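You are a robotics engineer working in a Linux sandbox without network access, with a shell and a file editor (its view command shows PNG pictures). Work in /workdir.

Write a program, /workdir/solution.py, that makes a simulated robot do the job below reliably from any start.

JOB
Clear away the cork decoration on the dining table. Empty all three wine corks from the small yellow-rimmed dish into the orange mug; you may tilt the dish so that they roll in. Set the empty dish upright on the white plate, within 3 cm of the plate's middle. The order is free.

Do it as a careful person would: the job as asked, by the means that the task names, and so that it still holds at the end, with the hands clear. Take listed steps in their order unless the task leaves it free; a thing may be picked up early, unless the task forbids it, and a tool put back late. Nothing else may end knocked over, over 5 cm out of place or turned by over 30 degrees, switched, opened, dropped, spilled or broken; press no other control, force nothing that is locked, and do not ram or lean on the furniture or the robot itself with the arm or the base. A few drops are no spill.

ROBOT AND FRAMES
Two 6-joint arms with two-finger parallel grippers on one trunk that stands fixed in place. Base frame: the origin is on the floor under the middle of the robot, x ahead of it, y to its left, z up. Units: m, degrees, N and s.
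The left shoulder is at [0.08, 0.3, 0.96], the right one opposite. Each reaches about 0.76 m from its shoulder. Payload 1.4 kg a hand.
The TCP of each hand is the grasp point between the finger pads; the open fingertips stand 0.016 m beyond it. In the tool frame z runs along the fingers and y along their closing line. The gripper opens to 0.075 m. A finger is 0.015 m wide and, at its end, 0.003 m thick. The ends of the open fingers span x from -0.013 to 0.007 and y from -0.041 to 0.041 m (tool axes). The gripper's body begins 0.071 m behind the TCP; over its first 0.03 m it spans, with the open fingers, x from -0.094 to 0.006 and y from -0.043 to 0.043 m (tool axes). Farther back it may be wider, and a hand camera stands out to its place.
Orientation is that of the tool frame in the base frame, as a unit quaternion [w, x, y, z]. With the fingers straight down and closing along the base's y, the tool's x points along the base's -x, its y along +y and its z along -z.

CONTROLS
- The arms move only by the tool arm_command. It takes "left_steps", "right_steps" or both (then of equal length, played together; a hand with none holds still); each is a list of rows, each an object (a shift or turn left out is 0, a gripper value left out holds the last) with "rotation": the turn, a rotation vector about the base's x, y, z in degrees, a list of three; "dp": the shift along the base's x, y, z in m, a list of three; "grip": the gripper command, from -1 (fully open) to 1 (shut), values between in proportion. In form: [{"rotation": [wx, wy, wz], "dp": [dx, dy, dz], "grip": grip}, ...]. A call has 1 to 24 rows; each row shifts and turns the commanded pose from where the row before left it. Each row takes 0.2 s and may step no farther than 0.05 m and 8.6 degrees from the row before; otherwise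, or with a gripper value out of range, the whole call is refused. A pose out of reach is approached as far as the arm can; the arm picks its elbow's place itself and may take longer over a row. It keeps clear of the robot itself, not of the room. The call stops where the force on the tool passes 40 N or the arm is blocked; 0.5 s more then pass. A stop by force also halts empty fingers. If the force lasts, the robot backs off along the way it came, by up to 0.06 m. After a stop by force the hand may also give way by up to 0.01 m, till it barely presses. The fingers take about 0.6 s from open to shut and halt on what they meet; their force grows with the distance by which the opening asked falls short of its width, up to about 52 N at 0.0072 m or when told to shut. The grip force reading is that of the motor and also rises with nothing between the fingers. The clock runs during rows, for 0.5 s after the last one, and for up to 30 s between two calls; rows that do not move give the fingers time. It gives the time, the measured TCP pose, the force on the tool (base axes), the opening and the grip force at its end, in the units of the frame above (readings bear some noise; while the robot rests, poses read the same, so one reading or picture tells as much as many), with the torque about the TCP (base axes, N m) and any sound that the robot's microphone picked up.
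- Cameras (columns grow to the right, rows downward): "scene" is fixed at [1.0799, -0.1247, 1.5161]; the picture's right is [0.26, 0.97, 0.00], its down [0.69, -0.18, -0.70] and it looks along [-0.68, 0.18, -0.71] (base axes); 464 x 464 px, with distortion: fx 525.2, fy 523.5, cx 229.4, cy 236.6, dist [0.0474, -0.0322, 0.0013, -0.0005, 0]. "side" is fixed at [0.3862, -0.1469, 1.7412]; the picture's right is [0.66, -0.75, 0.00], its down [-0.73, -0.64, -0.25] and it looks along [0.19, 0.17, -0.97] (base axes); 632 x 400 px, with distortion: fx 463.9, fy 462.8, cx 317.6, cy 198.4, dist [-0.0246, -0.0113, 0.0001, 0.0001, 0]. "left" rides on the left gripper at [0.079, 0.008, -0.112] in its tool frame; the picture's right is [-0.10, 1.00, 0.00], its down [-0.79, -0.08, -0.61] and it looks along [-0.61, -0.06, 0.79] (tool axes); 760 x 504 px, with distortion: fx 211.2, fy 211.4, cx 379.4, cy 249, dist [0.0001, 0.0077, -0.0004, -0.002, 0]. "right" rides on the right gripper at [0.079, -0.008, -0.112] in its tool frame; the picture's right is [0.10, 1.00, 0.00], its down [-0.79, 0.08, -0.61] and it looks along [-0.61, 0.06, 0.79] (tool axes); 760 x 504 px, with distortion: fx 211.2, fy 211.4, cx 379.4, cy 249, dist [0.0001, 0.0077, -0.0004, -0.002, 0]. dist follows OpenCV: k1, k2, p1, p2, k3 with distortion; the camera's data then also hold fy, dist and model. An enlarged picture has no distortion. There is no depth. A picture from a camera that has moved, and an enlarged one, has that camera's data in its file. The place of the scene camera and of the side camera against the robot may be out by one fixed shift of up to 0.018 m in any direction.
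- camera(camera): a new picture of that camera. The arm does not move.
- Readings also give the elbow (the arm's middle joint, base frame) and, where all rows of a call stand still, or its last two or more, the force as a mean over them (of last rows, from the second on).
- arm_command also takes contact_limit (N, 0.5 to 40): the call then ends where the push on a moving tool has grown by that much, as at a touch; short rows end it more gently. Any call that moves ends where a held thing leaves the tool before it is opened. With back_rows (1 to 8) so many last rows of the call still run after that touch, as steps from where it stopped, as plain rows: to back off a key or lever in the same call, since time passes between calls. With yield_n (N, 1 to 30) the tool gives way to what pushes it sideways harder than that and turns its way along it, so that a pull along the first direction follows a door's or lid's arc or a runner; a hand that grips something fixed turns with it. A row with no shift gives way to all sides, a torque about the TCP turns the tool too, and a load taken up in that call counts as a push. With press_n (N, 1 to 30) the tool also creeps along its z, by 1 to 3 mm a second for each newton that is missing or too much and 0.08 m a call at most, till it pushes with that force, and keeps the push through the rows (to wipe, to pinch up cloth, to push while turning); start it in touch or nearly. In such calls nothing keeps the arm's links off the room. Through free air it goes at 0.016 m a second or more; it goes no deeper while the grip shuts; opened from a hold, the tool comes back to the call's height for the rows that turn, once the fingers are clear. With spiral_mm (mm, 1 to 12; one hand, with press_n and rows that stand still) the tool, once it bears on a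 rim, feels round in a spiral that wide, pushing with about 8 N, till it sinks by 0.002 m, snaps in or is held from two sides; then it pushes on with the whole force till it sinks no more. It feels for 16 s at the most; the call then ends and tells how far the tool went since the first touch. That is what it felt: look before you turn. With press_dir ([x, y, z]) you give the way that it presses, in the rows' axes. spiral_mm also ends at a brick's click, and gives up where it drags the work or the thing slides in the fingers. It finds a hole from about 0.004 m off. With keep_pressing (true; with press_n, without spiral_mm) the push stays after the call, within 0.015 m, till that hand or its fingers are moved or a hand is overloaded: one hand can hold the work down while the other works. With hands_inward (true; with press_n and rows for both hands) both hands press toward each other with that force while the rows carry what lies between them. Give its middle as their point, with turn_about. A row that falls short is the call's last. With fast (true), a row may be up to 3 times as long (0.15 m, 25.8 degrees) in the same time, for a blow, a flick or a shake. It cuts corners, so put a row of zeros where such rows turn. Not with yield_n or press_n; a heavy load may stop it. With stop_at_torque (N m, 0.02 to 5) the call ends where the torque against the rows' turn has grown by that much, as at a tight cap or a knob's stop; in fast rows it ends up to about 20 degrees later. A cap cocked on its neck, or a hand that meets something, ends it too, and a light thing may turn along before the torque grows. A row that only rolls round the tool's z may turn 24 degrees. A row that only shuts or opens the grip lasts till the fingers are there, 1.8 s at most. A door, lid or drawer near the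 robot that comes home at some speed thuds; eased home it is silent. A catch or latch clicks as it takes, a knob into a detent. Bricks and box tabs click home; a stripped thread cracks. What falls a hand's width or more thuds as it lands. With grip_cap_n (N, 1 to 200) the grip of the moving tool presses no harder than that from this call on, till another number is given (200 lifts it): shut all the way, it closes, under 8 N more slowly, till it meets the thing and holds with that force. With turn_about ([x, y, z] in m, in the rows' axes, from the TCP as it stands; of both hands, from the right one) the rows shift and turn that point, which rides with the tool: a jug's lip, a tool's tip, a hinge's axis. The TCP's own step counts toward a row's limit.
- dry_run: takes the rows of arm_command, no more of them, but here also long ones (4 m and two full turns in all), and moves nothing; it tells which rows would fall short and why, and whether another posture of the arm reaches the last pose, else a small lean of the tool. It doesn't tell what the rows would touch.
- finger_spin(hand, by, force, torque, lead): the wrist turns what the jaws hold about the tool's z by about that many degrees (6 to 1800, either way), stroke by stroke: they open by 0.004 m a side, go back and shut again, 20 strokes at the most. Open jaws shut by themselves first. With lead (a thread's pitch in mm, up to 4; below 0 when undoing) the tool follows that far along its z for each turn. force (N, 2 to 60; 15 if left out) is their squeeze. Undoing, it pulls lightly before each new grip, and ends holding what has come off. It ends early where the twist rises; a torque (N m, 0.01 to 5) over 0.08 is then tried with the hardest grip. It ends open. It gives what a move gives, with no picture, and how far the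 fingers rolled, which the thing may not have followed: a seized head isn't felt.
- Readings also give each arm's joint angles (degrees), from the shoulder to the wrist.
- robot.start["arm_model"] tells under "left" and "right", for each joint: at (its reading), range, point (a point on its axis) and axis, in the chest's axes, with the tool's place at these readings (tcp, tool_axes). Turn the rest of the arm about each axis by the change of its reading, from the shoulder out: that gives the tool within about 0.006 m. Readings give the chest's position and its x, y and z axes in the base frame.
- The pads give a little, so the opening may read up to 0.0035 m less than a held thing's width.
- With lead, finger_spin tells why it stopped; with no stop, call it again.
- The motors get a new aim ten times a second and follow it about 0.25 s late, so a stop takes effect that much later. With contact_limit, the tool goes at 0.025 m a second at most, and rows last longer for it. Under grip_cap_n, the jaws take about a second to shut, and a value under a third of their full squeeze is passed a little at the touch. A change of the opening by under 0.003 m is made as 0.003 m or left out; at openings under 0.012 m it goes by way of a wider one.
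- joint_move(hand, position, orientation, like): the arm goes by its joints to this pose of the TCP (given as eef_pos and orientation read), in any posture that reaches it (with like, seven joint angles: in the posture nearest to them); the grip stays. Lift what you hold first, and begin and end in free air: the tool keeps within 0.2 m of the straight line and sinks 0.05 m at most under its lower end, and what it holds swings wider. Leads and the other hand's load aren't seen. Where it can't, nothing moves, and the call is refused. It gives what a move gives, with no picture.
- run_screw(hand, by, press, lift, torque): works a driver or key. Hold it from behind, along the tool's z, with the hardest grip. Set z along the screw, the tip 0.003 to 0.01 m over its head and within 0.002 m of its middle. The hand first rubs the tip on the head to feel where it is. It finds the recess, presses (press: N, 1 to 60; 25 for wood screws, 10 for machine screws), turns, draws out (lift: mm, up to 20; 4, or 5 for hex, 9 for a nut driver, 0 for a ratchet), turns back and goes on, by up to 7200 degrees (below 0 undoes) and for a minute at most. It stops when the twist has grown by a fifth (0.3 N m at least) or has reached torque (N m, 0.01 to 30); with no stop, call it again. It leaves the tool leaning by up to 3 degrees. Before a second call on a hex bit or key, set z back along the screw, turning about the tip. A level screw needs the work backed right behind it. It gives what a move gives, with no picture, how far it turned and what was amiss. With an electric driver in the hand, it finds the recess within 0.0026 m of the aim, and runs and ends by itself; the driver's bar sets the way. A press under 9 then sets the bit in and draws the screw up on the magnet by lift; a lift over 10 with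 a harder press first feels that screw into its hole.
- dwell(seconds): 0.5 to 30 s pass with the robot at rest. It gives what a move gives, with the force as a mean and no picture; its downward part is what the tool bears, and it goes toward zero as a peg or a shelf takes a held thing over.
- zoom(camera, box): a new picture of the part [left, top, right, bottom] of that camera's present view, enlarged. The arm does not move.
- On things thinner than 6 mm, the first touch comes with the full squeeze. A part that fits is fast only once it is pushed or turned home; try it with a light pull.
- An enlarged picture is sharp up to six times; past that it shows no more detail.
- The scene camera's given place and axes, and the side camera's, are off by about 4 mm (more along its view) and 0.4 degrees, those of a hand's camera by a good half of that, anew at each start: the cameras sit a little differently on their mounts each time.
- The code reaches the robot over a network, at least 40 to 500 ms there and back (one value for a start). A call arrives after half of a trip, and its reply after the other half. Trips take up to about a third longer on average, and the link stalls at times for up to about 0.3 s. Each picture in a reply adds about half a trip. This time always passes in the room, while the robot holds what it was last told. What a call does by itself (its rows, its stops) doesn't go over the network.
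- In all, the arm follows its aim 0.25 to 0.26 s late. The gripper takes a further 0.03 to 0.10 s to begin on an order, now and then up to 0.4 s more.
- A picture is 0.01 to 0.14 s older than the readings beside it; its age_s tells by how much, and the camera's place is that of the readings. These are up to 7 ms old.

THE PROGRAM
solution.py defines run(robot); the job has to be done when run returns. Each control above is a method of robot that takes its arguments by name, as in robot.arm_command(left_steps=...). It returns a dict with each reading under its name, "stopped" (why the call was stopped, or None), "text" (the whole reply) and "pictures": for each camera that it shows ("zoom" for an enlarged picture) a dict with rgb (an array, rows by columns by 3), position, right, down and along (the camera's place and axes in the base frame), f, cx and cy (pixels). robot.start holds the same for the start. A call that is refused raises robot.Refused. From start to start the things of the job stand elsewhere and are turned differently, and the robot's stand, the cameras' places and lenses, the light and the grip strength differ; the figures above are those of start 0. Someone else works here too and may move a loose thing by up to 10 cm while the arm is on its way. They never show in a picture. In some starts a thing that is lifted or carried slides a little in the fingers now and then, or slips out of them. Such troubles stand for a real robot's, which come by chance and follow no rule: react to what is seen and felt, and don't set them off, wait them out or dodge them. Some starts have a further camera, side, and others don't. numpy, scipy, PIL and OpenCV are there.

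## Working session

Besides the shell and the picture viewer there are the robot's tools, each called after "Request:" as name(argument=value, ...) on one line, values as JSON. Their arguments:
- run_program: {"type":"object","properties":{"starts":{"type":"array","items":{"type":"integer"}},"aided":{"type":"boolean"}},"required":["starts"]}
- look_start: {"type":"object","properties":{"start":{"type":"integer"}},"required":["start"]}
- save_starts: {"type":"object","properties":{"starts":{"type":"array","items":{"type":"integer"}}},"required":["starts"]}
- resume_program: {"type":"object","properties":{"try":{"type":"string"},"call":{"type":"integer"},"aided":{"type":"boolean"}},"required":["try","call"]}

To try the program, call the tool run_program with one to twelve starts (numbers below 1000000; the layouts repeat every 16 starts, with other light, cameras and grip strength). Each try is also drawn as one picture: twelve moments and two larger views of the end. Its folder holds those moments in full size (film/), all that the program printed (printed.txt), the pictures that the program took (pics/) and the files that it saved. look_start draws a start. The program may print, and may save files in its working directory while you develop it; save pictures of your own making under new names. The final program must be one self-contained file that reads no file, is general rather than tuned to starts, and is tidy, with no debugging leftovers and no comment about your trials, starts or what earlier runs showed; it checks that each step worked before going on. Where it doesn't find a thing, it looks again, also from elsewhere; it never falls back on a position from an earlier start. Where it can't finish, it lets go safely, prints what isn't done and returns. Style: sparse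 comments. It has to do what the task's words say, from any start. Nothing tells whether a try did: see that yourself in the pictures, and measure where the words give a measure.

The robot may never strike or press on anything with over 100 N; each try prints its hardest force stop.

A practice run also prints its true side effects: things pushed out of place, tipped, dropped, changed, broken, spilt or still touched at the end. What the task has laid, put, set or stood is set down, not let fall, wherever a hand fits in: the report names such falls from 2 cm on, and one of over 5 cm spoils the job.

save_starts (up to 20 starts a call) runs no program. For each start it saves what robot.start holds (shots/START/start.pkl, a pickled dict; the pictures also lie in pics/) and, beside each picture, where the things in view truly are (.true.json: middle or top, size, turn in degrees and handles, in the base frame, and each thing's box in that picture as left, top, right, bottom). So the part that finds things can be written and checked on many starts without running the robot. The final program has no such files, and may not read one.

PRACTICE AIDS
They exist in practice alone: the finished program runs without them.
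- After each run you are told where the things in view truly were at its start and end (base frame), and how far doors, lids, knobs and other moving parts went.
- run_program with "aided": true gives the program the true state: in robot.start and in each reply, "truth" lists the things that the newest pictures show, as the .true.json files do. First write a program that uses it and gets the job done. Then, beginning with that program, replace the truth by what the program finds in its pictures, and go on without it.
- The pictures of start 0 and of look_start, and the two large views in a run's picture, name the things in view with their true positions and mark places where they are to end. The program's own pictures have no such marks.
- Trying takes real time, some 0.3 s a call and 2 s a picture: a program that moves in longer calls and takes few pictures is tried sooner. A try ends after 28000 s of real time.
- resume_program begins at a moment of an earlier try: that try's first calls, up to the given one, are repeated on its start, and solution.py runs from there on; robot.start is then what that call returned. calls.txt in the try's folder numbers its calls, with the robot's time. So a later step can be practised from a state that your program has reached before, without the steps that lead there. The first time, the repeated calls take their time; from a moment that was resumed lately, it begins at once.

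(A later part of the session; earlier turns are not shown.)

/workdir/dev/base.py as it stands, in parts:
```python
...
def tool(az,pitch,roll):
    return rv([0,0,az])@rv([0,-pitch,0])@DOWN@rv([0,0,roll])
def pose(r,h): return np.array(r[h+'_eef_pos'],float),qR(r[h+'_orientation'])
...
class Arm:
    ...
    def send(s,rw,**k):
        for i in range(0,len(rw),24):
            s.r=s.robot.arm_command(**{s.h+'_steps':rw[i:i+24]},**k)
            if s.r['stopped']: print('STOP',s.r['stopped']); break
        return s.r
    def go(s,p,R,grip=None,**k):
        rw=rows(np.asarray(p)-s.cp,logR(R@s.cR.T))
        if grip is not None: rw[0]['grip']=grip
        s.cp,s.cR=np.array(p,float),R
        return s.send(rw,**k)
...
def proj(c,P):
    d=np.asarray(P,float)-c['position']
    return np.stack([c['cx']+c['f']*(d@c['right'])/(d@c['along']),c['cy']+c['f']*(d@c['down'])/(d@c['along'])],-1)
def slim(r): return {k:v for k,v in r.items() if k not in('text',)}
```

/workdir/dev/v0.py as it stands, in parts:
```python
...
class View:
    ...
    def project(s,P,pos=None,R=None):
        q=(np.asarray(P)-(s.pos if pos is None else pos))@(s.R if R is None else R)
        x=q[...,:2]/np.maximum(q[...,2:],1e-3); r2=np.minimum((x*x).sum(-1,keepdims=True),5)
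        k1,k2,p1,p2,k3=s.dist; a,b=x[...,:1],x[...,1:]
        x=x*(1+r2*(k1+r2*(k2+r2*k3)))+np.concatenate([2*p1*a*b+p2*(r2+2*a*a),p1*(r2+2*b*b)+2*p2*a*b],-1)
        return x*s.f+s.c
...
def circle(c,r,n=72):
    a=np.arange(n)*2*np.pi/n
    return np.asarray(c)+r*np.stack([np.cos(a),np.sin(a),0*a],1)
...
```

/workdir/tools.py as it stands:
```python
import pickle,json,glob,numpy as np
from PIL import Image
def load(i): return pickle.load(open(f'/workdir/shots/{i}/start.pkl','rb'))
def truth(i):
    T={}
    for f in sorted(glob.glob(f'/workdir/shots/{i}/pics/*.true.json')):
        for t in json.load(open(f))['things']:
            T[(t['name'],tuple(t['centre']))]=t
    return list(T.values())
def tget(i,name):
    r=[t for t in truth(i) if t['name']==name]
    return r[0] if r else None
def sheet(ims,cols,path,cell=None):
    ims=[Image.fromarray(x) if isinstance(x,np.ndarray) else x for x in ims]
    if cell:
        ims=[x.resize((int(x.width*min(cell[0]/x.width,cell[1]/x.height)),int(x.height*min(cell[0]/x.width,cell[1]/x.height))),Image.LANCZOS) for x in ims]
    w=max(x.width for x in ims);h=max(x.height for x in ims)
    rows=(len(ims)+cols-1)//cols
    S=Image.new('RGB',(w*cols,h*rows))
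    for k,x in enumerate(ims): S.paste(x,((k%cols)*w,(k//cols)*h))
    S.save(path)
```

```bash
cd /workdir; cat > solution.py <<'E'
import sys; sys.path.insert(0,'/workdir/dev')
from base import *
def run(robot):
    s=robot.start; log=[]
    a=Arm(robot,'right'); h='right'
    c=s['pictures']['scene']
    a.go([0.42,-0.2,0.98],tool(15,10,0))
    P=np.array([0.58,-0.02,0.92])
    def shot(tag,hw=95):
        r=a.r; p,R=pose(r,h)
        u,v=proj(c,p+R@[-0.02,0,-0.07])
        z=robot.zoom(camera='scene',box=[max(0,int(u-hw)),max(0,int(v-hw)),int(u+hw),int(v+hw)])['pictures']['zoom']
        u,v=proj(s['pictures']['side'],p+R@[-0.02,0,-0.07])
        z2=robot.zoom(camera='side',box=[max(0,int(u-hw)),max(0,int(v-hw)),int(u+hw),int(v+hw)])['pictures']['zoom']
        w=robot.camera(camera=h)['pictures'][h]
        log.append((tag,slim(r),z,z2,w))
    for tag,R,p in (('a',tool(30,90,0),[0.60,0.0,0.96]),('b',tool(30,90,90),[0.60,0.0,0.96]),('c',tool(30,40,0),[0.52,-0.03,0.92]),('d',tool(30,40,90),[0.52,-0.03,0.92])):
        a.go(p,R,grip=-1); a.send([{}]*2); shot(tag)
    a.go([0.42,-0.1,0.95],tool(30,0,0))
    for g in (-1,-0.5,0,0.5,1):
        r=a.send([{'grip':g},{},{}])
        w=robot.camera(camera=h)['pictures'][h]
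        z=robot.zoom(camera=h,box=[190,190,570,440])['pictures']['zoom']
        log.append((g,slim(r),z,None,w))
        print(g,r['right_grip_width'],r['right_grasp_force'])
    pickle.dump(log,open('grip.pkl','wb'))
E
```

```text
(no output)
```

Request:
run_program(starts=[0])

```text
start 0: the program ran to its end; ended at 39 s after 37 calls; force stops 0; side effects: none; picture: runs/005_start0/film.png
truly, at the start (base frame, m): wine cork middle [0.51, 0.025, 0.768], turned 43.0 degrees; mug middle [0.595, -0.195, 0.795], turned -156.0 degrees; wine cork middle [0.533, 0.004, 0.786], turned 53.0 degrees; wine cork middle [0.531, 0.036, 0.772], turned 43.0 degrees; small dish middle [0.516, 0.021, 0.765], turned 45.0 degrees; side plate middle [0.699, 0.166, 0.762], turned 46.0 degrees; spoon middle [0.42, 0.337, 0.752], turned -135.0 degrees; tumbler middle [0.484, 0.223, 0.8], turned 45.0 degrees; dinner plate middle [0.537, 0.453, 0.762], turned 45.0 degrees; fork middle [0.651, 0.566, 0.751], turned -135.0 degrees
truly, at the end (base frame, m): wine cork middle [0.51, 0.025, 0.768], turned 43.0 degrees; mug middle [0.595, -0.195, 0.795], turned -156.0 degrees; wine cork middle [0.533, 0.004, 0.786], turned 53.0 degrees; wine cork middle [0.531, 0.036, 0.772], turned 43.0 degrees; small dish middle [0.516, 0.021, 0.765], turned 45.0 degrees; side plate middle [0.699, 0.166, 0.762], turned 46.0 degrees; spoon middle [0.42, 0.337, 0.752], turned -135.0 degrees; tumbler middle [0.484, 0.223, 0.8], turned 45.0 degrees; dinner plate middle [0.537, 0.453, 0.762], turned 45.0 degrees; fork middle [0.651, 0.566, 0.751], turned -135.0 degrees
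truly, parts that move: nutcracker lever turns from 0 (shut) to 60 (open) degrees: 0.1 at the start, 0.1 to 0.1 on the way, 0.1 at the end
-1 0.0751 0.0
-0.5 0.056 0.0
0 0.038 0.1
0.5 0.0191 0.1
1 0.0 39.9
```

```bash
cd /workdir; python3 -c "
from tools import *
L=pickle.load(open('runs/005_start0/grip.pkl','rb'))
g=lambda x:(255*(x/255.)**0.55).astype(np.uint8)
sheet([g(l[2]['rgb']) for l in L[:4]]+[g(l[3]['rgb']) for l in L[:4]],4,'pics/a.png',(480,464))
sheet([g(L[i][2]['rgb']) for i in (4,8)],2,'pics/b.png')
for i in (4,8): print({k:v for k,v in L[i][2].items() if k!='rgb'},L[i][1]['right_eef_pos'],L[i][1]['right_orientation'])
"
```

```text
{'position': array([ 0.3564, -0.1456,  1.0616]), 'right': array([-0.5749,  0.8182,  0.004 ]), 'down': array([0.6465, 0.4513, 0.6151]), 'along': array([ 0.5016,  0.3562, -0.7884]), 'f': 424.9, 'cx': 376.7, 'cy': 120.3, 'age_s': 0.049} [0.4217, -0.0988, 0.9504] [0.002, -0.255, 0.967, 0.001]
{'position': array([ 0.3567, -0.1456,  1.0615]), 'right': array([-0.5771,  0.8167,  0.0035]), 'down': array([0.6445, 0.4529, 0.616 ]), 'along': array([ 0.5015,  0.3578, -0.7877]), 'f': 424.9, 'cx': 376.7, 'cy': 120.3, 'age_s': 0.019} [0.4219, -0.0987, 0.9502] [0.002, -0.256, 0.967, 0.002]
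```

View /workdir/pics/a.png

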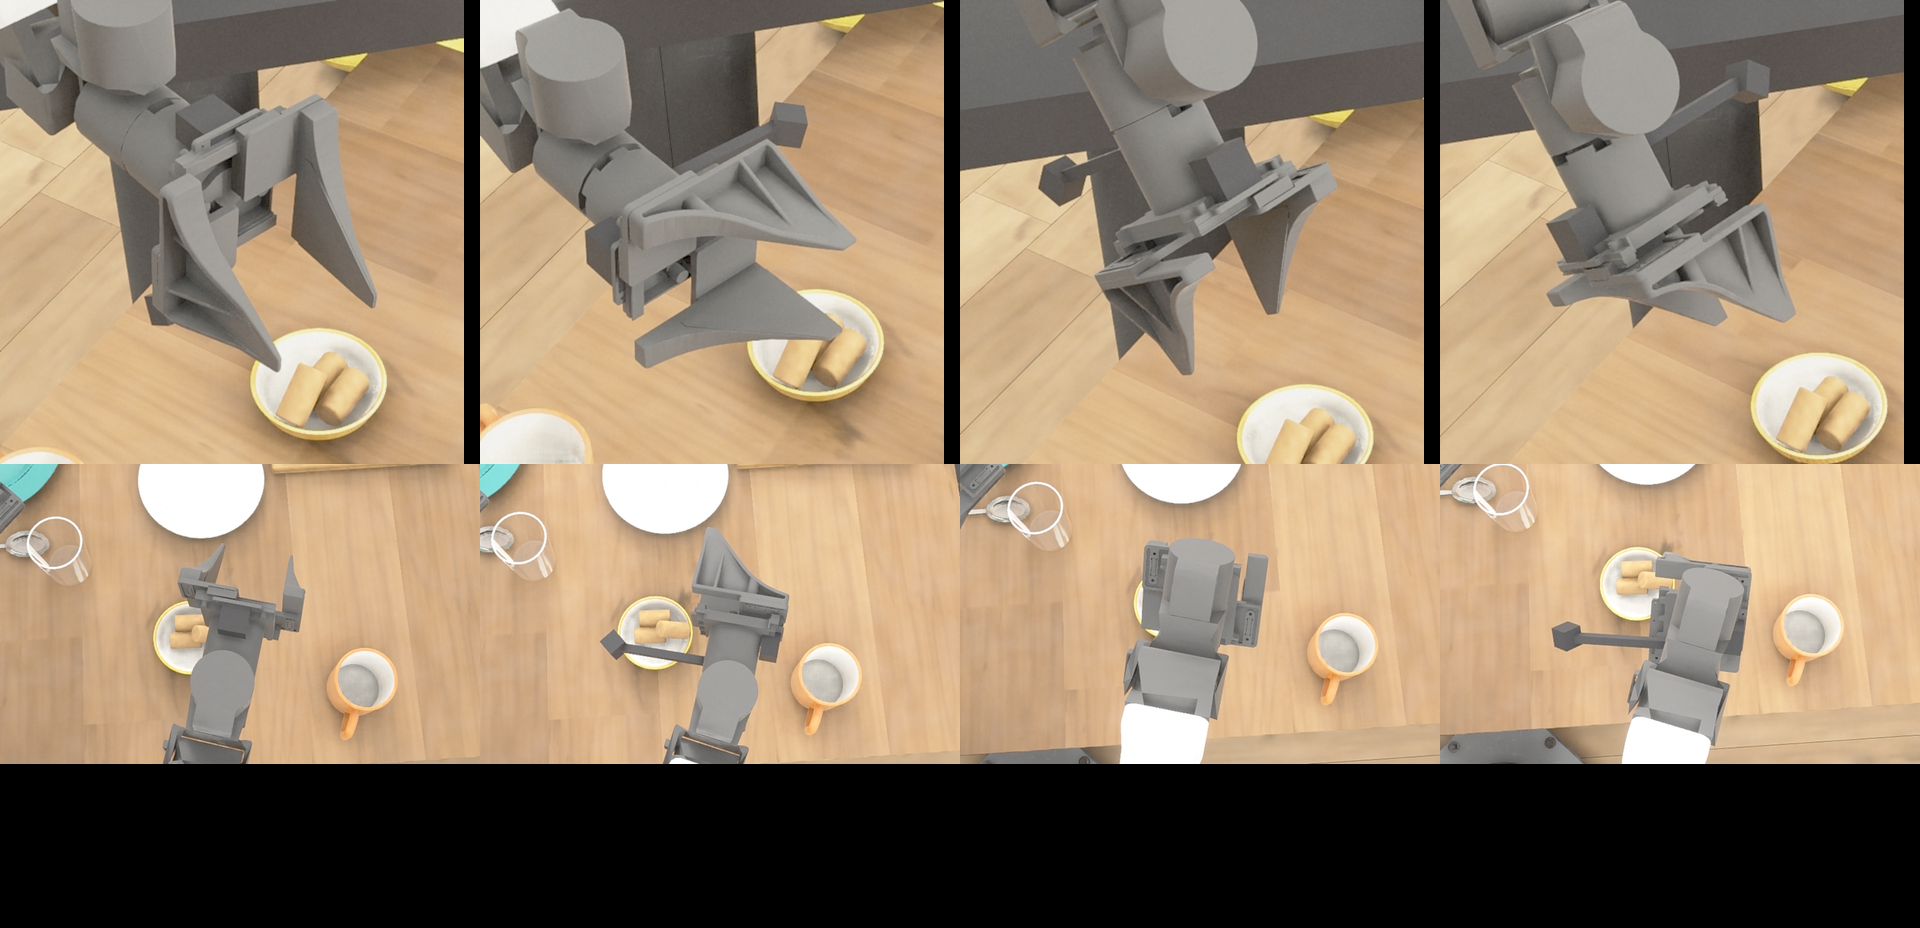

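View /workdir/pics/b.png

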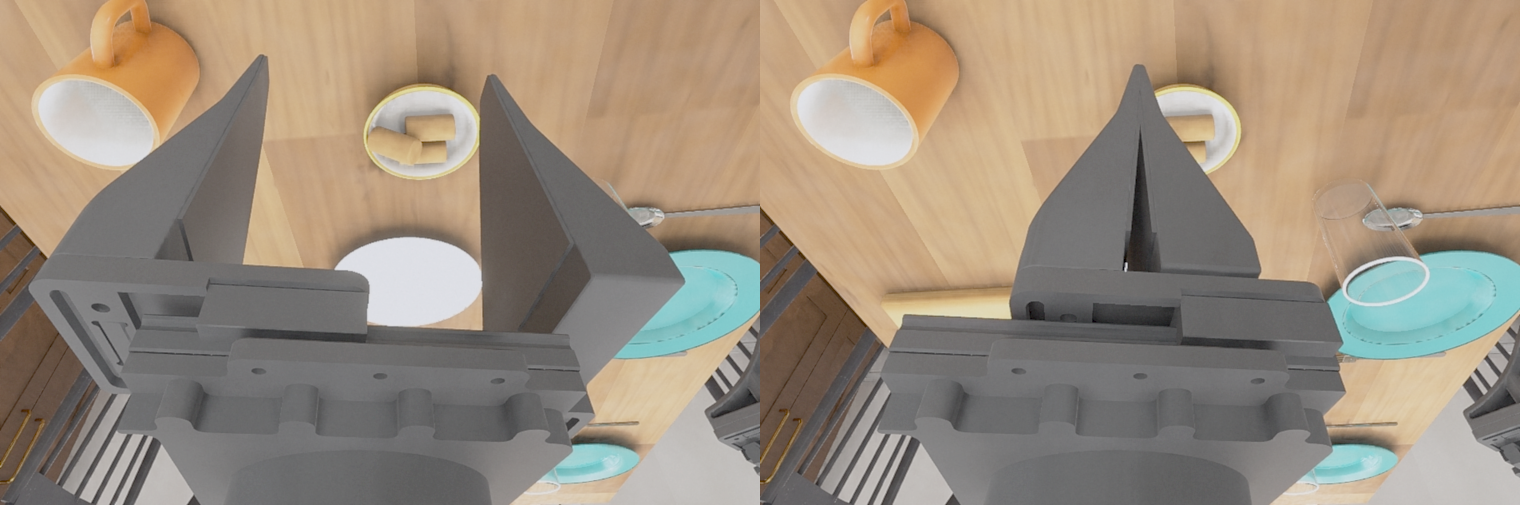

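```bash
cd /workdir/dev; cat > g1.py <<'E'
from v0 import *
import sys; sys.path.insert(0,'..')
from tools import sheet
L=pickle.load(open('../runs/005_start0/grip.pkl','rb'))
v=View(L[4][2]); p,R=pose(L[4][1],'right')
v.pos=(v.pos-p)@R; v.R=R.T@v.R
print(v.pos,v.R.T)
for n,a,b,s in (('tipL',(265,55),(379,65),-1),('tipLout',(259,56),(374,66),-1),('tipR',(489,75),(379,65),1),('baseL',(47,256),(262,266),-1),('kneeL',(85,212),(273,219),-1),('baseR',(683,280),(501,277),1),('inR',(592,272),(378,272),1),('midR',(535,126),(402,113),1),('inL',(181,219),(367,231),-1)):
    f=lambda x:np.r_[v.project(x+[0,s*.0375,0])-a,v.project(x)-b]
    r=least_squares(f,np.zeros(3),x_scale=.01); print(n,np.round(r.x*1000,1),np.round(r.fun,1))
# overlay on fixed views
def finger():
    S=[(.016,-.005,.001,.0025),(.008,-.011,.003,.004),(0,-.016,.004,.0055),(-.015,-.026,.005,.010),(-.03,-.038,.006,.016),(-.045,-.058,.006,.022),(-.06,-.09,.006,.027),(-.071,-.094,.006,.027)]
    return S
ims=[]
for l in L[:4]:
  for pic in l[2:4]:
    w=View(pic); p,R=pose(l[1],'right'); im=(255*(pic['rgb']/255.)**0.55).astype(np.uint8).copy()
    im=cv2.resize(im,None,fx=2,fy=2)
    for z,x0,x1,t in finger():
        for s in (-1,1):
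            P=np.array([[x0,.0375,z],[x1,.0375,z],[x1,.0375+t,z],[x0,.0375+t*.6,z]])*[1,s,1]
            cv2.polylines(im,[np.int32(w.project(P@R.T+p)*2)],True,(255,0,0),1)
    for q in ([0.079,-.008,-.112],[-.044,0,-.166],[-.044,0,-.1]): cv2.circle(im,tuple(np.int32(w.project(R@q+p)*2)),4,(0,255,0),-1)
    ims.append(im)
sheet([ims[0],ims[2],ims[1][200:,300:1000],ims[3][200:,300:1000]],2,'../pics/a.png',(700,700))
E
python3 g1.py
```

```text
[ 0.07939887 -0.00841224 -0.11155637] [[ 0.09665344  0.99531205 -0.00346912]
 [-0.78764035  0.07435489 -0.61163227]
 [-0.60850702  0.06184878  0.79113459]]
tipL [ 8.  -0.3 11.6] [-0.   0.3  0.  -0.3]
tipLout [ 8.2 -2.  10.4] [-0.   0.2  0.  -0.2]
tipR [ 7.7 -0.3 11.7] [ 0.  -0.4 -0.   0.4]
baseL [  9.3 -22.4 -66.6] [ 0.  -0.6 -0.   0.6]
kneeL [  7.3 -22.8 -54.6] [ 0.1 -2.  -0.1  2.1]
baseR [  7.3  23.3 -64.1] [-0.2  3.4  0.2 -3.3]
inR [ 16.1  -1.9 -69.7] [-0.3  5.8  0.3 -5.6]
midR [ 10.6   5.5 -18.6] [ 0.1 -1.5 -0.1  1.4]
inL [  8.   -3.3 -56.1] [-0.   0.5  0.  -0.6]
```

View /workdir/pics/a.png

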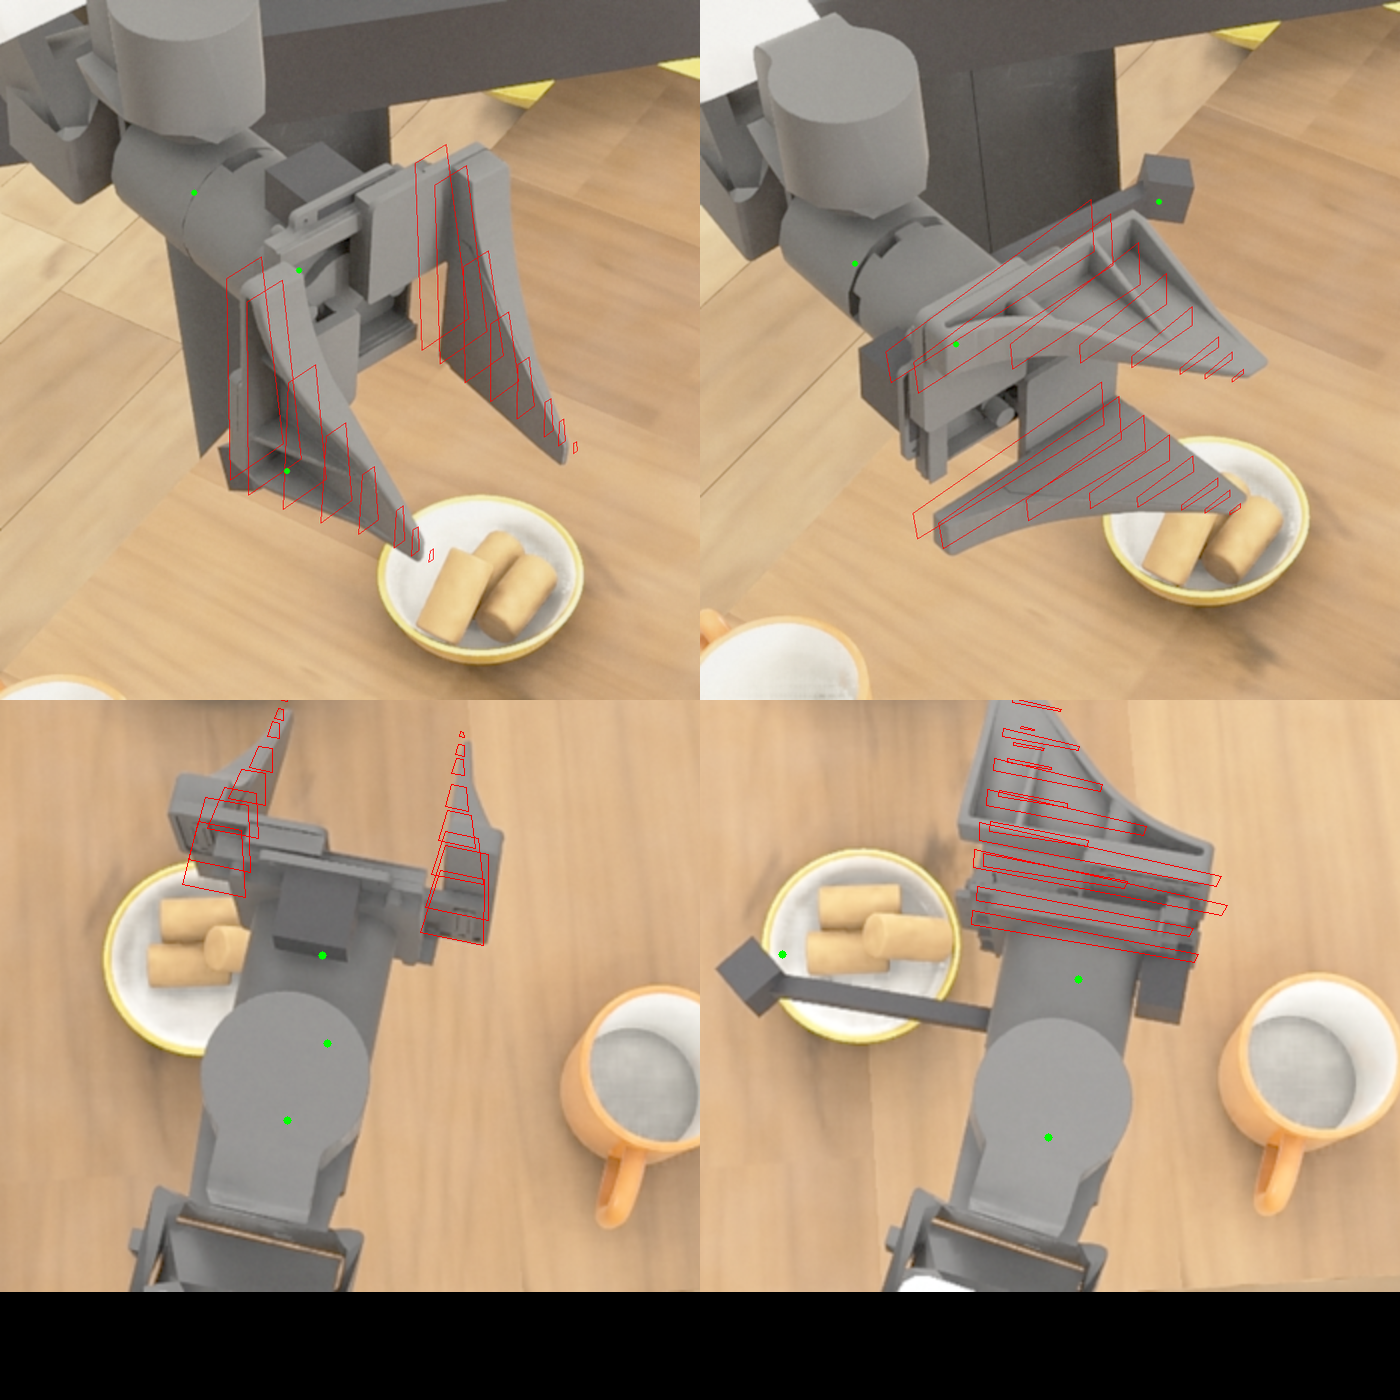

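```bash
cd /workdir/dev; cat > p1_head.py <<'E'
"""Move the corks one by one from the dish into the mug, then set the dish on the plate."""
from dataclasses import dataclass, replace
from itertools import product

import cv2
import numpy as np
from scipy.ndimage import map_coordinates
from scipy.optimize import least_squares
from scipy.spatial.transform import Rotation

UP = np.array([0.0, 0.0, 1.0])
DOWNWARD = np.diag([-1.0, 1.0, -1.0])
USUAL_TABLE_HEIGHT = 0.75
CORKS = 3
CORK_RADIUS, CORK_HALF = 0.0115, 0.021
# Radius and height of the circle where each thing's white face ends.
RIMS = {"dish": (0.0463, 0.0295), "mug": (0.0347, 0.0895), "plate": (0.0897, 0.023), "glass": (0.034, 0.1)}


def unit(v):
    v = np.asarray(v, float)
    return v / np.maximum(np.linalg.norm(v, axis=-1, keepdims=True), 1e-12)


def norm(v):
    return np.linalg.norm(v, axis=-1)


def turn(degrees):
    return Rotation.from_rotvec(degrees, degrees=True).as_matrix()


def turn_of(matrix):
    return Rotation.from_matrix(matrix).as_rotvec(degrees=True)


def grid(*axes):
    return np.stack(np.meshgrid(*axes, indexing="ij"), -1).reshape(-1, len(axes))


def across(axis):
    """Two unit vectors square to the axis and to each other."""
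    helper = np.where(np.abs(axis[..., 2:]) < 0.9, UP, [1.0, 0.0, 0.0])
    first = unit(np.cross(helper, axis))
    return first, np.cross(axis, first)


def circle(radius, count=72, axis=UP):
    angle = np.arange(count)[:, None] * 2 * np.pi / count
    first, second = across(axis)
    return radius * (np.cos(angle) * first + np.sin(angle) * second)


E
cat > p2_view.py <<'E'
# ---------------------------------------------------------------- pictures

class View:
    """A picture with its camera; place and axes can be corrected."""

    def __init__(self, picture):
        self.place = np.array(picture["position"], float)
        axes = np.array([picture["right"], picture["down"], picture["along"]], float).T
        self.axes = Rotation.from_matrix(axes).as_matrix()
        self.focal = np.array([picture["f"], picture.get("fy", picture["f"])], float)
        self.centre = np.array([picture["cx"], picture["cy"]], float)
        self.dist = np.array(picture.get("dist", np.zeros(5)), float)
        self.rgb = cv2.GaussianBlur(np.asarray(picture["rgb"], np.float32), (0, 0), 0.8)
        self.size = np.array(self.rgb.shape[1::-1])
        red, green, self.blue = np.moveaxis(self.rgb, 2, 0)
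        self.warmth = red - self.blue
        self.tint = self.warmth / (red + self.blue + 20)
        self.yellow = (green - self.blue) / np.maximum(self.warmth, 20)
        self.white = (np.clip((0.26 - np.abs(self.tint)) / 0.12, 0, 1)
                      * np.clip((self.blue - 45) / 35, 0, 1))

    def project(self, points, place=None, axes=None):
        local = (points - (self.place if place is None else place)) @ (self.axes if axes is None else axes)
        flat = np.clip(local[..., :2] / np.maximum(local[..., 2:], 1e-3), -2.5, 2.5)
        if self.dist.any():
            k1, k2, p1, p2, k3 = self.dist
            x, y = flat[..., 0], flat[..., 1]
            r2 = x * x + y * y
            gain = 1 + r2 * (k1 + r2 * (k2 + r2 * k3))
            flat = np.stack([x * gain + 2 * p1 * x * y + p2 * (r2 + 2 * x * x),
                             y * gain + p1 * (r2 + 2 * y * y) + 2 * p2 * x * y], -1)
        return flat * self.focal + self.centre

    def shows(self, pixels, border=0):
        return ((pixels >= border) & (pixels <= self.size - 1 - border)).all(-1)

    def scale(self, point):
        """Pixels per metre at a point."""
        return self.focal[0] / max((point - self.place) @ self.axes[:, 2], 0.02)

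    @staticmethod
    def sample(image, pixels, outside=0.0):
        return map_coordinates(image, [pixels[..., 1], pixels[..., 0]], order=1, cval=outside)


def outward(outline):
    tangent = np.roll(outline, -1, 0) - np.roll(outline, 1, 0)
    normal = unit(np.stack([tangent[:, 1], -tangent[:, 0]], 1))
    return normal * np.sign(((outline - outline.mean(0)) * normal).sum())


def rim_edges(view, outline, reach):
    """Where white turns to colour near an outline: points, normals and which were found."""
    normal = outward(outline)
    steps = np.arange(-reach - 3, reach + 3.01, 0.5)
    pixels = outline[:, None] + steps[None, :, None] * normal[:, None]
    warmth, tint, white = (view.sample(image, pixels, np.nan) for image in (view.warmth, view.tint, view.white))
    rise = np.zeros_like(warmth)
    rise[:, 6:-6] = ((warmth[:, 8:-4] - warmth[:, 4:-8])
                     * (np.maximum(white[:, :-12], white[:, 2:-10]) > 0.6)
                     * (np.maximum(tint[:, 12:], tint[:, 9:-3]) > 0.17))
    rise = np.nan_to_num(rise)
    best = np.clip((rise * (1 - 0.3 * np.abs(steps) / (reach + 3))).argmax(1), 1, len(steps) - 2)
    before, peak, after = (rise[np.arange(len(best)), best + k] for k in (-1, 0, 1))
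    shift = np.clip(0.5 * (before - after) / np.minimum(before - 2 * peak + after, -1e-6), -0.5, 0.5)
    return outline + (steps[best] + 0.5 * shift)[:, None] * normal, normal, peak > 12


def rim_score(view, name, centres):
    """How much each centre looks like the middle of this rim, from 0 to 1."""
    radius = RIMS[name][0]
    gap = max(0.002, 1.6 / view.scale(centres.mean(0)))
    ring = circle(radius, 40)
    middle = centres.mean(0)
    normal = outward(view.project(middle + ring)) * gap * view.scale(middle)
    outline = view.project(centres[:, None] + ring)
    inner = view.sample(view.white, outline - 1.3 * normal)
    outer = view.sample(np.clip(view.tint / 0.3, 0, 1), outline + 0.9 * normal)
    return (inner * outer).mean(1)


def seek_rim(view, name, guess, span):
    """The centre within span of the guess, across the line of sight, that fits the picture best."""
    sight = unit(guess - view.place)
    basis = np.array([*across(sight), sight])
    best, score = guess, 0.0
    for span, step in ((span, max(0.003, span / 22)), (0.005, 0.001)):
        side = np.arange(-span, span + 1e-6, step)
        offsets = grid(side, side, np.array([-0.05, 0, 0.05]) * min(norm(guess - view.place), 0.25))
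        centres = best + offsets[norm(offsets[:, :2]) <= span + 1e-6] @ basis
        scores = rim_score(view, name, centres)
        best, score = centres[scores.argmax()], scores.max()
    return best, score


def fit_rim(view, name, guess, slack=0.03):
    """The rim's centre from one picture, and the share of the rim that agrees with it."""
    ring, centre = circle(RIMS[name][0]), guess
    for reach in (0.004, 0.002, 0.0012):
        scale = view.scale(centre)
        points, normal, found = rim_edges(view, view.project(centre + ring), max(2.0, reach * scale))
        if found.sum() < 12:
            return centre, 0.0

        def misfit(c):
            return ((view.project(c + ring) - points) * normal).sum(1)[found]

        centre = least_squares(lambda c: np.r_[misfit(c) / 0.5, (c - guess) / slack], centre,
                               loss="cauchy", x_scale=0.001).x
    return centre, (np.abs(misfit(centre)) < max(0.8, 0.0005 * scale)).sum() / len(ring)


def register(views, rims, pivot, slack, twist):
    """Correct a camera, common to the views, so that the known rims fall where they are seen.

    The correction is a turn about the pivot and a shift. Returns both and each rim's share of agreement.
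    """
    place, axes = views[0].place.copy(), views[0].axes.copy()
    prior = np.r_[[twist] * 3, [slack] * 3]
    state, spread = np.zeros(6), np.diag(prior ** 2)
    seen, shares = {}, {}

    def pose(x):
        spin = turn(x[:3])
        return pivot + x[3:] + spin @ (place - pivot), spin @ axes

    def adopt(x):
        for view in views:
            view.place, view.axes = pose(x)

    def misfits(x):
        camera = pose(x)
        return [((view.project(ring, *camera) - points) * normal).sum(1) / noise
                for view, ring, points, normal, noise in seen.values()]

    for name, centre in rims.items():
        ring = centre + circle(RIMS[name][0])
        view = max(views, key=lambda v: (round(v.shows(v.project(ring)).mean(), 1), v.focal[0]))
        if view.shows(view.project(ring)).mean() < 0.4:
            continue
        lever = np.c_[np.radians(np.cross(np.eye(3), centre - pivot).T), np.eye(3)]
        span = 0.004 + 2.6 * np.sqrt(np.linalg.eigvalsh(lever @ spread @ lever.T).max())
        apparent, score = seek_rim(view, name, centre, span)
        if score < 0.25:
            continue
        outline = view.project(ring - centre + apparent)
        trial, scale = state, view.scale(centre)
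        noise = max(0.5, 0.0004 * scale)
        for attempt, reach in enumerate((0.004, 0.003, 0.0015)):
            points, normal, found = rim_edges(view, outline, max(2.0, reach * scale))
            seen[name] = view, ring[found], points[found], normal[found], noise
            for loss in ("soft_l1", "cauchy")[min(attempt, 1):]:
                fit = least_squares(lambda x: np.r_[np.concatenate(misfits(x)), x / prior], trial,
                                    loss=loss, x_scale=prior)
                trial = fit.x
            outline = view.project(ring, *pose(trial))
        agree = {key: (np.abs(m) < 1.6).sum() / len(ring) for key, m in zip(seen, misfits(trial))}
        if (agree[name] < 0.3 or np.abs(trial / prior).max() > 3.5
                or any(agree[key] < 0.8 * shares[key] for key in shares)):
            del seen[name]
            continue
        state, shares = trial, agree
        spread = np.linalg.inv(fit.jac.T @ fit.jac / 9 + np.diag(prior ** -2.0))
        adopt(state)
    return turn(state[:3]), state[3:], shares


E
cat > build.sh <<'E'
cd /workdir/dev; cat p[0-9]_*.py > sol.py
E
sh build.sh
cat > cal2.py <<'E'
from sol import *
import sol, pickle, time
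from base import pose
def rims(tr):
    T={t['name']:t for t in tr}; o={}
    for k,n in (('dish','small dish'),('mug','mug'),('plate','side plate')):
        if n not in T: continue
        c=np.array(T[n]['centre']); c[2]=0.75+RIMS[k][1]
        if k=='mug': a=np.radians(T[n]['yaw']); c[:2]-=0.0195*np.array([np.cos(a),np.sin(a)])
        o[k]=c
    return o
if __name__=='__main__':
  for st in (0,12):
    tr,_=pickle.load(open(f'../runs/003_start{st}/fixed.pkl','rb'))
    for h,tag,r,pic in pickle.load(open(f'../runs/003_start{st}/hand.pkl','rb')):
        v=View(pic); p,R=pose(r,h); t=time.time()
        S,d,sh=register([v],rims(tr),p,0.008,3.5)
        print(st,h,tag,'rot',np.round(turn_of(S),1),'tool',np.round(R.T@turn_of(S),1),'d',np.round(d*1000,1),{k:round(float(x),2) for k,x in sh.items()},'%.1f'%(time.time()-t))
E
python3 cal2.py
```

```text
0 right (20, 0, 0.2) rot [-2.3  0.9  4.4] tool [-0.3  2.  -4.6] d [ 5.1 -6.7 -2.8] {'dish': 0.9, 'mug': 1.0, 'plate': 0.94} 0.1
0 right (30, 0, 0.12) rot [-3.   0.3  3.7] tool [ 0.2  2.  -4.4] d [ 3.2 -4.7 -4.9] {'dish': 0.74, 'mug': 0.65, 'plate': 0.81} 0.1
0 right (30, 0, 0.06) rot [-3.3  0.3  3.9] tool [ 0.2  2.1 -4.6] d [ 2.7 -4.3 -3.7] {'dish': 0.74, 'plate': 0.67} 0.1
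0 right (30, 0, 0.12) rot [-3.1  0.2  3.7] tool [ 0.2  2.  -4.4] d [ 3.1 -4.4 -5. ] {'dish': 0.75, 'mug': 0.62, 'plate': 0.79} 0.1
0 right (45, 0, 0.12) rot [-3.6 -0.9  2.6] tool [ 0.7  1.3 -4.3] d [ 3.5 -2.9 -7.9] {'dish': 0.57, 'mug': 0.68} 0.1
0 right (25, 45, 0.12) rot [-2.9  0.2  4.3] tool [ 1.4  1.1 -4.8] d [ 0.6 -4.  -6. ] {'dish': 0.83, 'mug': 0.44, 'plate': 0.61} 0.1
0 right (25, 90, 0.12) rot [-2.7  0.7  4. ] tool [ 2.1  0.  -4.4] d [-2.1 -3.3 -5.6] {'dish': 0.89, 'plate': 0.81} 0.1
0 right (25, 90, 0.06) rot [-2.8  0.5  4. ] tool [ 2.  -0.1 -4.5] d [-1.9 -3.7 -5.7] {'dish': 0.86, 'plate': 0.76} 0.1
0 right (25, 90, 0.12) rot [-2.7  0.7  3.9] tool [ 2.2  0.  -4.3] d [-2.1 -3.2 -5.3] {'dish': 0.89, 'plate': 0.82} 0.1
0 right (25, 0, 0.14) rot [-2.6  0.6  4. ] tool [-0.1  2.  -4.4] d [ 4.2 -6.2 -3.5] {'dish': 0.88, 'mug': 0.81, 'plate': 0.83} 0.1
0 right (25, -80, 0.12) rot [-3.4  0.3  3.9] tool [-2.   1.2 -4.7] d [ 3.6 -1.7 -2.9] {'dish': 0.9, 'plate': 0.81} 0.1
0 right (25, 0, 0.16) rot [-2.7  0.6  4.5] tool [-0.2  2.  -4.8] d [ 3.2 -4.3 -3.9] {'dish': 0.88, 'mug': 0.9, 'plate': 0.86} 0.1
0 left (20, 0, 0.2) rot [ 0.5 -3.2  1.6] tool [-2.5 -2.4 -0.8] d [-2.5 -6.6  8. ] {'dish': 0.9, 'mug': 0.46} 0.1
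0 left (30, 0, 0.12) rot [-0.1 -2.7  0.8] tool [-1.5 -2.4 -0. ] d [-2.6 -1.8  8.1] {'dish': 0.83, 'plate': 0.71} 0.1
0 left (30, 0, 0.06) rot [-0.2 -3.   0.8] tool [-1.6 -2.6 -0.1] d [-3.4 -3.2  7.2] {'dish': 0.82, 'plate': 0.71} 0.1
0 left (30, 0, 0.12) rot [-0.1 -2.7  0.7] tool [-1.4 -2.4  0.1] d [-2.9 -2.9  8.8] {'dish': 0.82, 'plate': 0.74} 0.1
0 left (45, 0, 0.12) rot [-0.7 -3.   1.3] tool [-1.6 -2.9 -0.3] d [-5.1 -1.3  9.5] {'dish': 0.69, 'plate': 0.58} 0.1
0 left (25, 45, 0.12) rot [-0.3 -3.   1.2] tool [-3.1 -0.7 -0.5] d [-1.9 -4.6  8.2] {'dish': 0.9, 'mug': 0.74, 'plate': 0.4} 0.1
0 left (25, 90, 0.12) rot [-0.3 -2.6  1.3] tool [-2.4  1.5 -0.7] d [-2.  -5.  10.5] {'dish': 0.92, 'mug': 0.76} 0.1
0 left (25, 90, 0.06) rot [-0.2 -2.8  1.1] tool [-2.5  1.6 -0.4] d [-3.3 -6.1 10.1] {'dish': 0.92, 'mug': 0.75} 0.1
0 left (25, 90, 0.12) rot [-0.3 -2.7  1.3] tool [-2.5  1.6 -0.6] d [-2.5 -5.8 10.7] {'dish': 0.92, 'mug': 0.76} 0.1
0 left (25, 0, 0.14) rot [ 0.1 -2.5  0.3] tool [-1.4 -2.1  0.3] d [-2.6 -4.2  8.9] {'dish': 0.89, 'plate': 0.81} 0.1
0 left (25, -80, 0.12) rot [ 0.3 -3.1  1. ] tool [ 2.  -2.6 -0.1] d [-4.6 -4.9  5. ] {'dish': 0.88, 'mug': 0.94, 'plate': 0.75} 0.1
0 left (25, 0, 0.16) rot [ 0.1 -2.7 -8.4] tool [ 2.1 -2.2  8.3] d [5.2 4.3 6.7] {'dish': 0.89, 'mug': 0.31} 0.2
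12 right (20, 0, 0.2) rot [ 2.2 -1.4  1.5] tool [-1.2 -2.5 -1.1] d [-2.   1.3  6.3] {'dish': 0.88, 'mug': 0.93, 'plate': 0.99} 0.1
12 right (30, 0, 0.12) rot [ 1.8 -1.9  1.4] tool [-0.8 -2.6 -1.2] d [-3.9  0.8  6.2] {'dish': 0.74, 'mug': 0.76, 'plate': 0.86} 0.1
12 right (30, 0, 0.06) rot [ 1.6 -2.1  0.5] tool [-0.1 -2.7 -0.5] d [-4.8  1.5  5.5] {'dish': 0.72, 'mug': 0.71, 'plate': 0.43} 0.1
12 right (30, 0, 0.12) rot [ 1.7 -1.9  1.4] tool [-0.7 -2.6 -1.1] d [-3.5  0.8  6.2] {'dish': 0.75, 'mug': 0.78, 'plate': 0.86} 0.1
12 right (45, 0, 0.12) rot [ 1.2 -3.6  2.5] tool [-0.8 -3.5 -2.8] d [-5.9 -3.4  4.2] {'mug': 1.0, 'plate': 0.69} 0.1
12 right (25, 45, 0.12) rot [ 1.5 -2.3  1.6] tool [-2.2 -1.7 -1.6] d [-7.1  3.6  6.3] {'dish': 0.81, 'mug': 0.53, 'plate': 0.76} 0.1
12 right (25, 90, 0.12) rot [ 1.5 -1.9  1.7] tool [-2.5  0.6 -1.6] d [-8.3  4.9  8.9] {'dish': 0.88, 'mug': 0.5, 'plate': 0.76} 0.1
12 right (25, 90, 0.06) rot [ 1.3 -2.1  1.7] tool [-2.4  0.3 -1.7] d [-8.2  3.8  9.4] {'dish': 0.83, 'plate': 0.78} 0.1
12 right (25, 90, 0.12) rot [ 1.5 -1.9  1.6] tool [-2.5  0.6 -1.4] d [-7.7  4.3  9.2] {'dish': 0.88, 'mug': 0.5, 'plate': 0.78} 0.1
12 right (25, 0, 0.14) rot [ 2.1 -1.5  1.3] tool [-1.2 -2.5 -0.9] d [-3.1  0.7  6.2] {'dish': 0.86, 'mug': 0.83, 'plate': 0.78} 0.1
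12 right (25, -80, 0.12) rot [ 1.6 -1.8  1.6] tool [ 2.3 -1.1 -1.5] d [-1.7  4.   7.9] {'dish': 0.9, 'plate': 0.75} 0.1
12 right (25, 0, 0.16) rot [ 1.8 -1.6  1.6] tool [-1.  -2.4 -1.3] d [-4.3  2.7  6.1] {'dish': 0.88, 'mug': 0.85, 'plate': 0.74} 0.1
12 left (20, 0, 0.2) rot [-3.2  0.5 -0.1] tool [ 2.8 -1.1 -0.9] d [-0.6  2.5  5.3] {'dish': 0.9, 'mug': 0.82, 'plate': 1.0} 0.1
12 left (30, 0, 0.12) rot [-2.7  0.1 -0.2] tool [ 2.2 -1.3 -1. ] d [-3.2  2.2  4.6] {'dish': 0.85, 'mug': 0.36, 'plate': 0.78} 0.1
12 left (30, 0, 0.06) rot [-3.  -0.1 -0.2] tool [ 2.3 -1.6 -1.1] d [-4.5  2.5  4.6] {'dish': 0.83, 'plate': 0.71} 0.1
12 left (30, 0, 0.12) rot [-2.9 -0.1 -0.2] tool [ 2.2 -1.6 -1. ] d [-4.2  1.   4.2] {'dish': 0.85, 'mug': 0.38, 'plate': 0.78} 0.1
12 left (45, 0, 0.12) rot [-1.9 -0.5 -0.1] tool [ 1.1 -1.4 -0.9] d [-6.8 -0.6  6.1] {'dish': 0.62, 'mug': 0.38} 0.1
12 left (25, 45, 0.12) rot [-2.7  0.   0.6] tool [ 0.4 -2.3 -1.5] d [-2.5  1.1  3.6] {'dish': 0.92, 'mug': 0.86, 'plate': 0.46} 0.1
12 left (25, 90, 0.12) rot [-2.4  0.3  0.5] tool [-0.9 -1.9 -1.4] d [-1.5  0.2  5.3] {'dish': 0.92, 'mug': 1.0} 0.1
12 left (25, 90, 0.06) rot [-2.7  0.2  0.1] tool [-1.2 -2.1 -1.1] d [-2.3 -0.2  4.3] {'dish': 0.9, 'mug': 0.65} 0.1
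12 left (25, 90, 0.12) rot [-2.4  0.3  0.3] tool [-1.  -1.9 -1.2] d [-1.2  0.1  5.3] {'dish': 0.92, 'mug': 1.0} 0.1
12 left (25, 0, 0.14) rot [-2.9  0.  -0.2] tool [ 2.4 -1.5 -0.9] d [-3.9  0.3  4.1] {'dish': 0.89, 'mug': 0.57, 'plate': 0.76} 0.1
12 left (25, -80, 0.12) rot [-3.1 -0.4 -0.2] tool [ 2.3  2.  -0.8] d [-5.4 -1.3  7.7] {'dish': 0.88, 'mug': 0.85, 'plate': 0.57} 0.1
12 left (25, 0, 0.16) rot [-2.9  0.1 -0. ] tool [ 2.4 -1.4 -1. ] d [-2.6  1.9  3.9] {'dish': 0.9, 'mug': 0.67, 'plate': 0.82} 0.1
```

```bash
cd /workdir/dev; cat > cal3.py <<'E'
from cal2 import *
from scipy.sparse import lil_matrix
names=['dish','mug','plate']; obs=[]; cams=[]; C0=[]
for si,st in enumerate((0,7,12)):
    tr,fx=pickle.load(open(f'../runs/003_start{st}/fixed.pkl','rb')); RR=rims(tr); C0.append([RR[n] for n in names])
    groups=[]
    for cam in ('scene','side'):
        vs=[View(p) for c,n,p in fx if c==cam]
        groups.append((vs,register(vs,RR,vs[0].place,0.012,0.5)[2]))
    for h,tag,r,pic in pickle.load(open(f'../runs/003_start{st}/hand.pkl','rb'))[:(3 if st==7 else 24)]:
        v=View(pic); groups.append(([v],register([v],RR,pose(r,h)[0],0.008,3.5)[2]))
    for vs,sh in groups:
        if sum(x>0.6 for x in sh.values())<2: continue
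        cams.append((vs[0].place.copy(),vs[0].axes.copy()))
        for k,n in enumerate(names):
            if sh.get(n,0)<0.6: continue
            v=vs[k] if len(vs)>1 else vs[0]
            e,nn,ok=rim_edges(v,v.project(RR[n]+circle(RIMS[n][0])),3 if len(vs)==1 else 5)
            obs.append((si,k,len(cams)-1,v,e[ok],nn[ok],circle(1)[ok]))
        if len(vs)>1: print(st,sh)
C0=np.array(C0)
def f(x):
    r=x[:3]; z=np.r_[0,x[3:5]]; xy=x[5:23].reshape(3,3,2); cp=x[23:].reshape(-1,6); out=[xy.ravel()/0.0004]
    S=turn(cp[:,:3]*100)
    for si,k,ci,v,e,nn,u in obs:
        P=C0[si,k]+np.r_[xy[si,k],z[k]]+u*r[k]
        out.append(((v.project(P,cams[ci][0]+cp[ci,3:],S[ci]@cams[ci][1])-e)*nn).sum(1)/0.3)
    return np.concatenate(out)
x=np.zeros(23+6*len(cams)); x[:3]=[RIMS[n][0] for n in names]
s=least_squares(f,x,loss='cauchy',x_scale=0.001,max_nfev=30)
print(s.x[:5],np.round(s.x[5:23]*1000,1),np.median(abs(s.fun))*0.3)
E
python3 cal3.py
```

```text
0 {'dish': np.float64(0.8333333333333334), 'mug': np.float64(0.9861111111111112), 'plate': np.float64(0.3472222222222222)}
0 {'dish': np.float64(0.9305555555555556), 'mug': np.float64(0.8888888888888888), 'plate': np.float64(0.5972222222222222)}
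7 {'dish': np.float64(0.9861111111111112), 'mug': np.float64(1.0), 'plate': np.float64(0.6388888888888888)}
7 {'dish': np.float64(0.9305555555555556), 'mug': np.float64(1.0), 'plate': np.float64(0.6805555555555556)}
12 {'dish': np.float64(0.7638888888888888), 'mug': np.float64(0.9027777777777778), 'plate': np.float64(0.3888888888888889)}
12 {'dish': np.float64(0.9305555555555556), 'plate': np.float64(1.0)}
[0.04635917 0.03495298 0.09019416 0.00293235 0.00030269] [ 1.2  0.4  0.  -0.1 -0.2 -0.1 -0.2  0.1  0.  -0.6  0.1  0.1  0.8 -1.1
 -0.1  0.2 -0.1 -0. ] 0.12682618436225235
```

```bash
cd /workdir/dev; cat >> cal3.py <<'E'
x=s.x; cp=x[23:].reshape(-1,6); res=s.fun[18:]*0.3; i=0; rows=[]
for si,k,ci,v,e,nn,u in obs:
    d=unit(cams[ci][0]-C0[si,k]); m=res[i:i+len(e)]/v.scale(C0[si,k])*1000; i+=len(e)
    rows+= [(k,np.degrees(np.arcsin(d[2])),c,mm,v.focal[0]>400) for c,mm in zip(u@unit(d*[1,1,0]),m)]
rows=np.array(rows)
for k in range(3):
  for zo in (0,1):
    for lo,hi in ((0,30),(30,55),(55,90)):
        print(names[k],zo,lo,hi,[ '%.2f'%np.median(rows[m,3]) if m.sum()>3 else '-' for a in np.arange(-1,1,.4) for m in [(rows[:,0]==k)&(rows[:,4]==zo)&(rows[:,1]>lo)&(rows[:,1]<hi)&(rows[:,2]>=a)&(rows[:,2]<a+.4)]])
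E
python3 cal3.py | tail -18; cd ..; python3 -c "
from tools import *
tr,L=pickle.load(open('runs/003_start12/fixed.pkl','rb'))
a=[Image.fromarray(L[i][2]['rgb']) for i in range(3)]
sheet([x.resize((640,640),Image.LANCZOS) for x in a],3,'pics/a.png')
"
```

```text
dish 0 0 30 ['-', '-', '-', '-', '-']
dish 0 30 55 ['0.12', '0.04', '-0.05', '-0.10', '0.06']
dish 0 55 90 ['0.04', '0.02', '-0.04', '-0.01', '0.03']
dish 1 0 30 ['-', '-', '-', '-', '-']
dish 1 30 55 ['0.00', '0.00', '0.01', '0.03', '-0.03']
dish 1 55 90 ['-0.02', '-0.03', '0.00', '-0.00', '-0.03']
mug 0 0 30 ['0.05', '0.05', '0.11', '-0.24', '0.19']
mug 0 30 55 ['0.04', '-0.03', '-0.01', '-0.02', '0.01']
mug 0 55 90 ['0.02', '-0.07', '-0.15', '-0.18', '-0.07']
mug 1 0 30 ['-', '-', '-', '-', '-']
mug 1 30 55 ['0.01', '-0.02', '-0.03', '0.00', '0.01']
mug 1 55 90 ['0.03', '-0.02', '-0.07', '-0.02', '0.01']
plate 0 0 30 ['-0.15', '-0.12', '0.26', '0.01', '-0.80']
plate 0 30 55 ['-0.07', '-0.07', '0.15', '-0.14', '-0.28']
plate 0 55 90 ['-', '-', '-', '-', '-']
plate 1 0 30 ['-', '-', '-', '-', '-']
plate 1 30 55 ['0.00', '0.13', '0.35', '0.83', '-']
plate 1 55 90 ['0.02', '0.03', '0.23', '0.08', '0.13']
```

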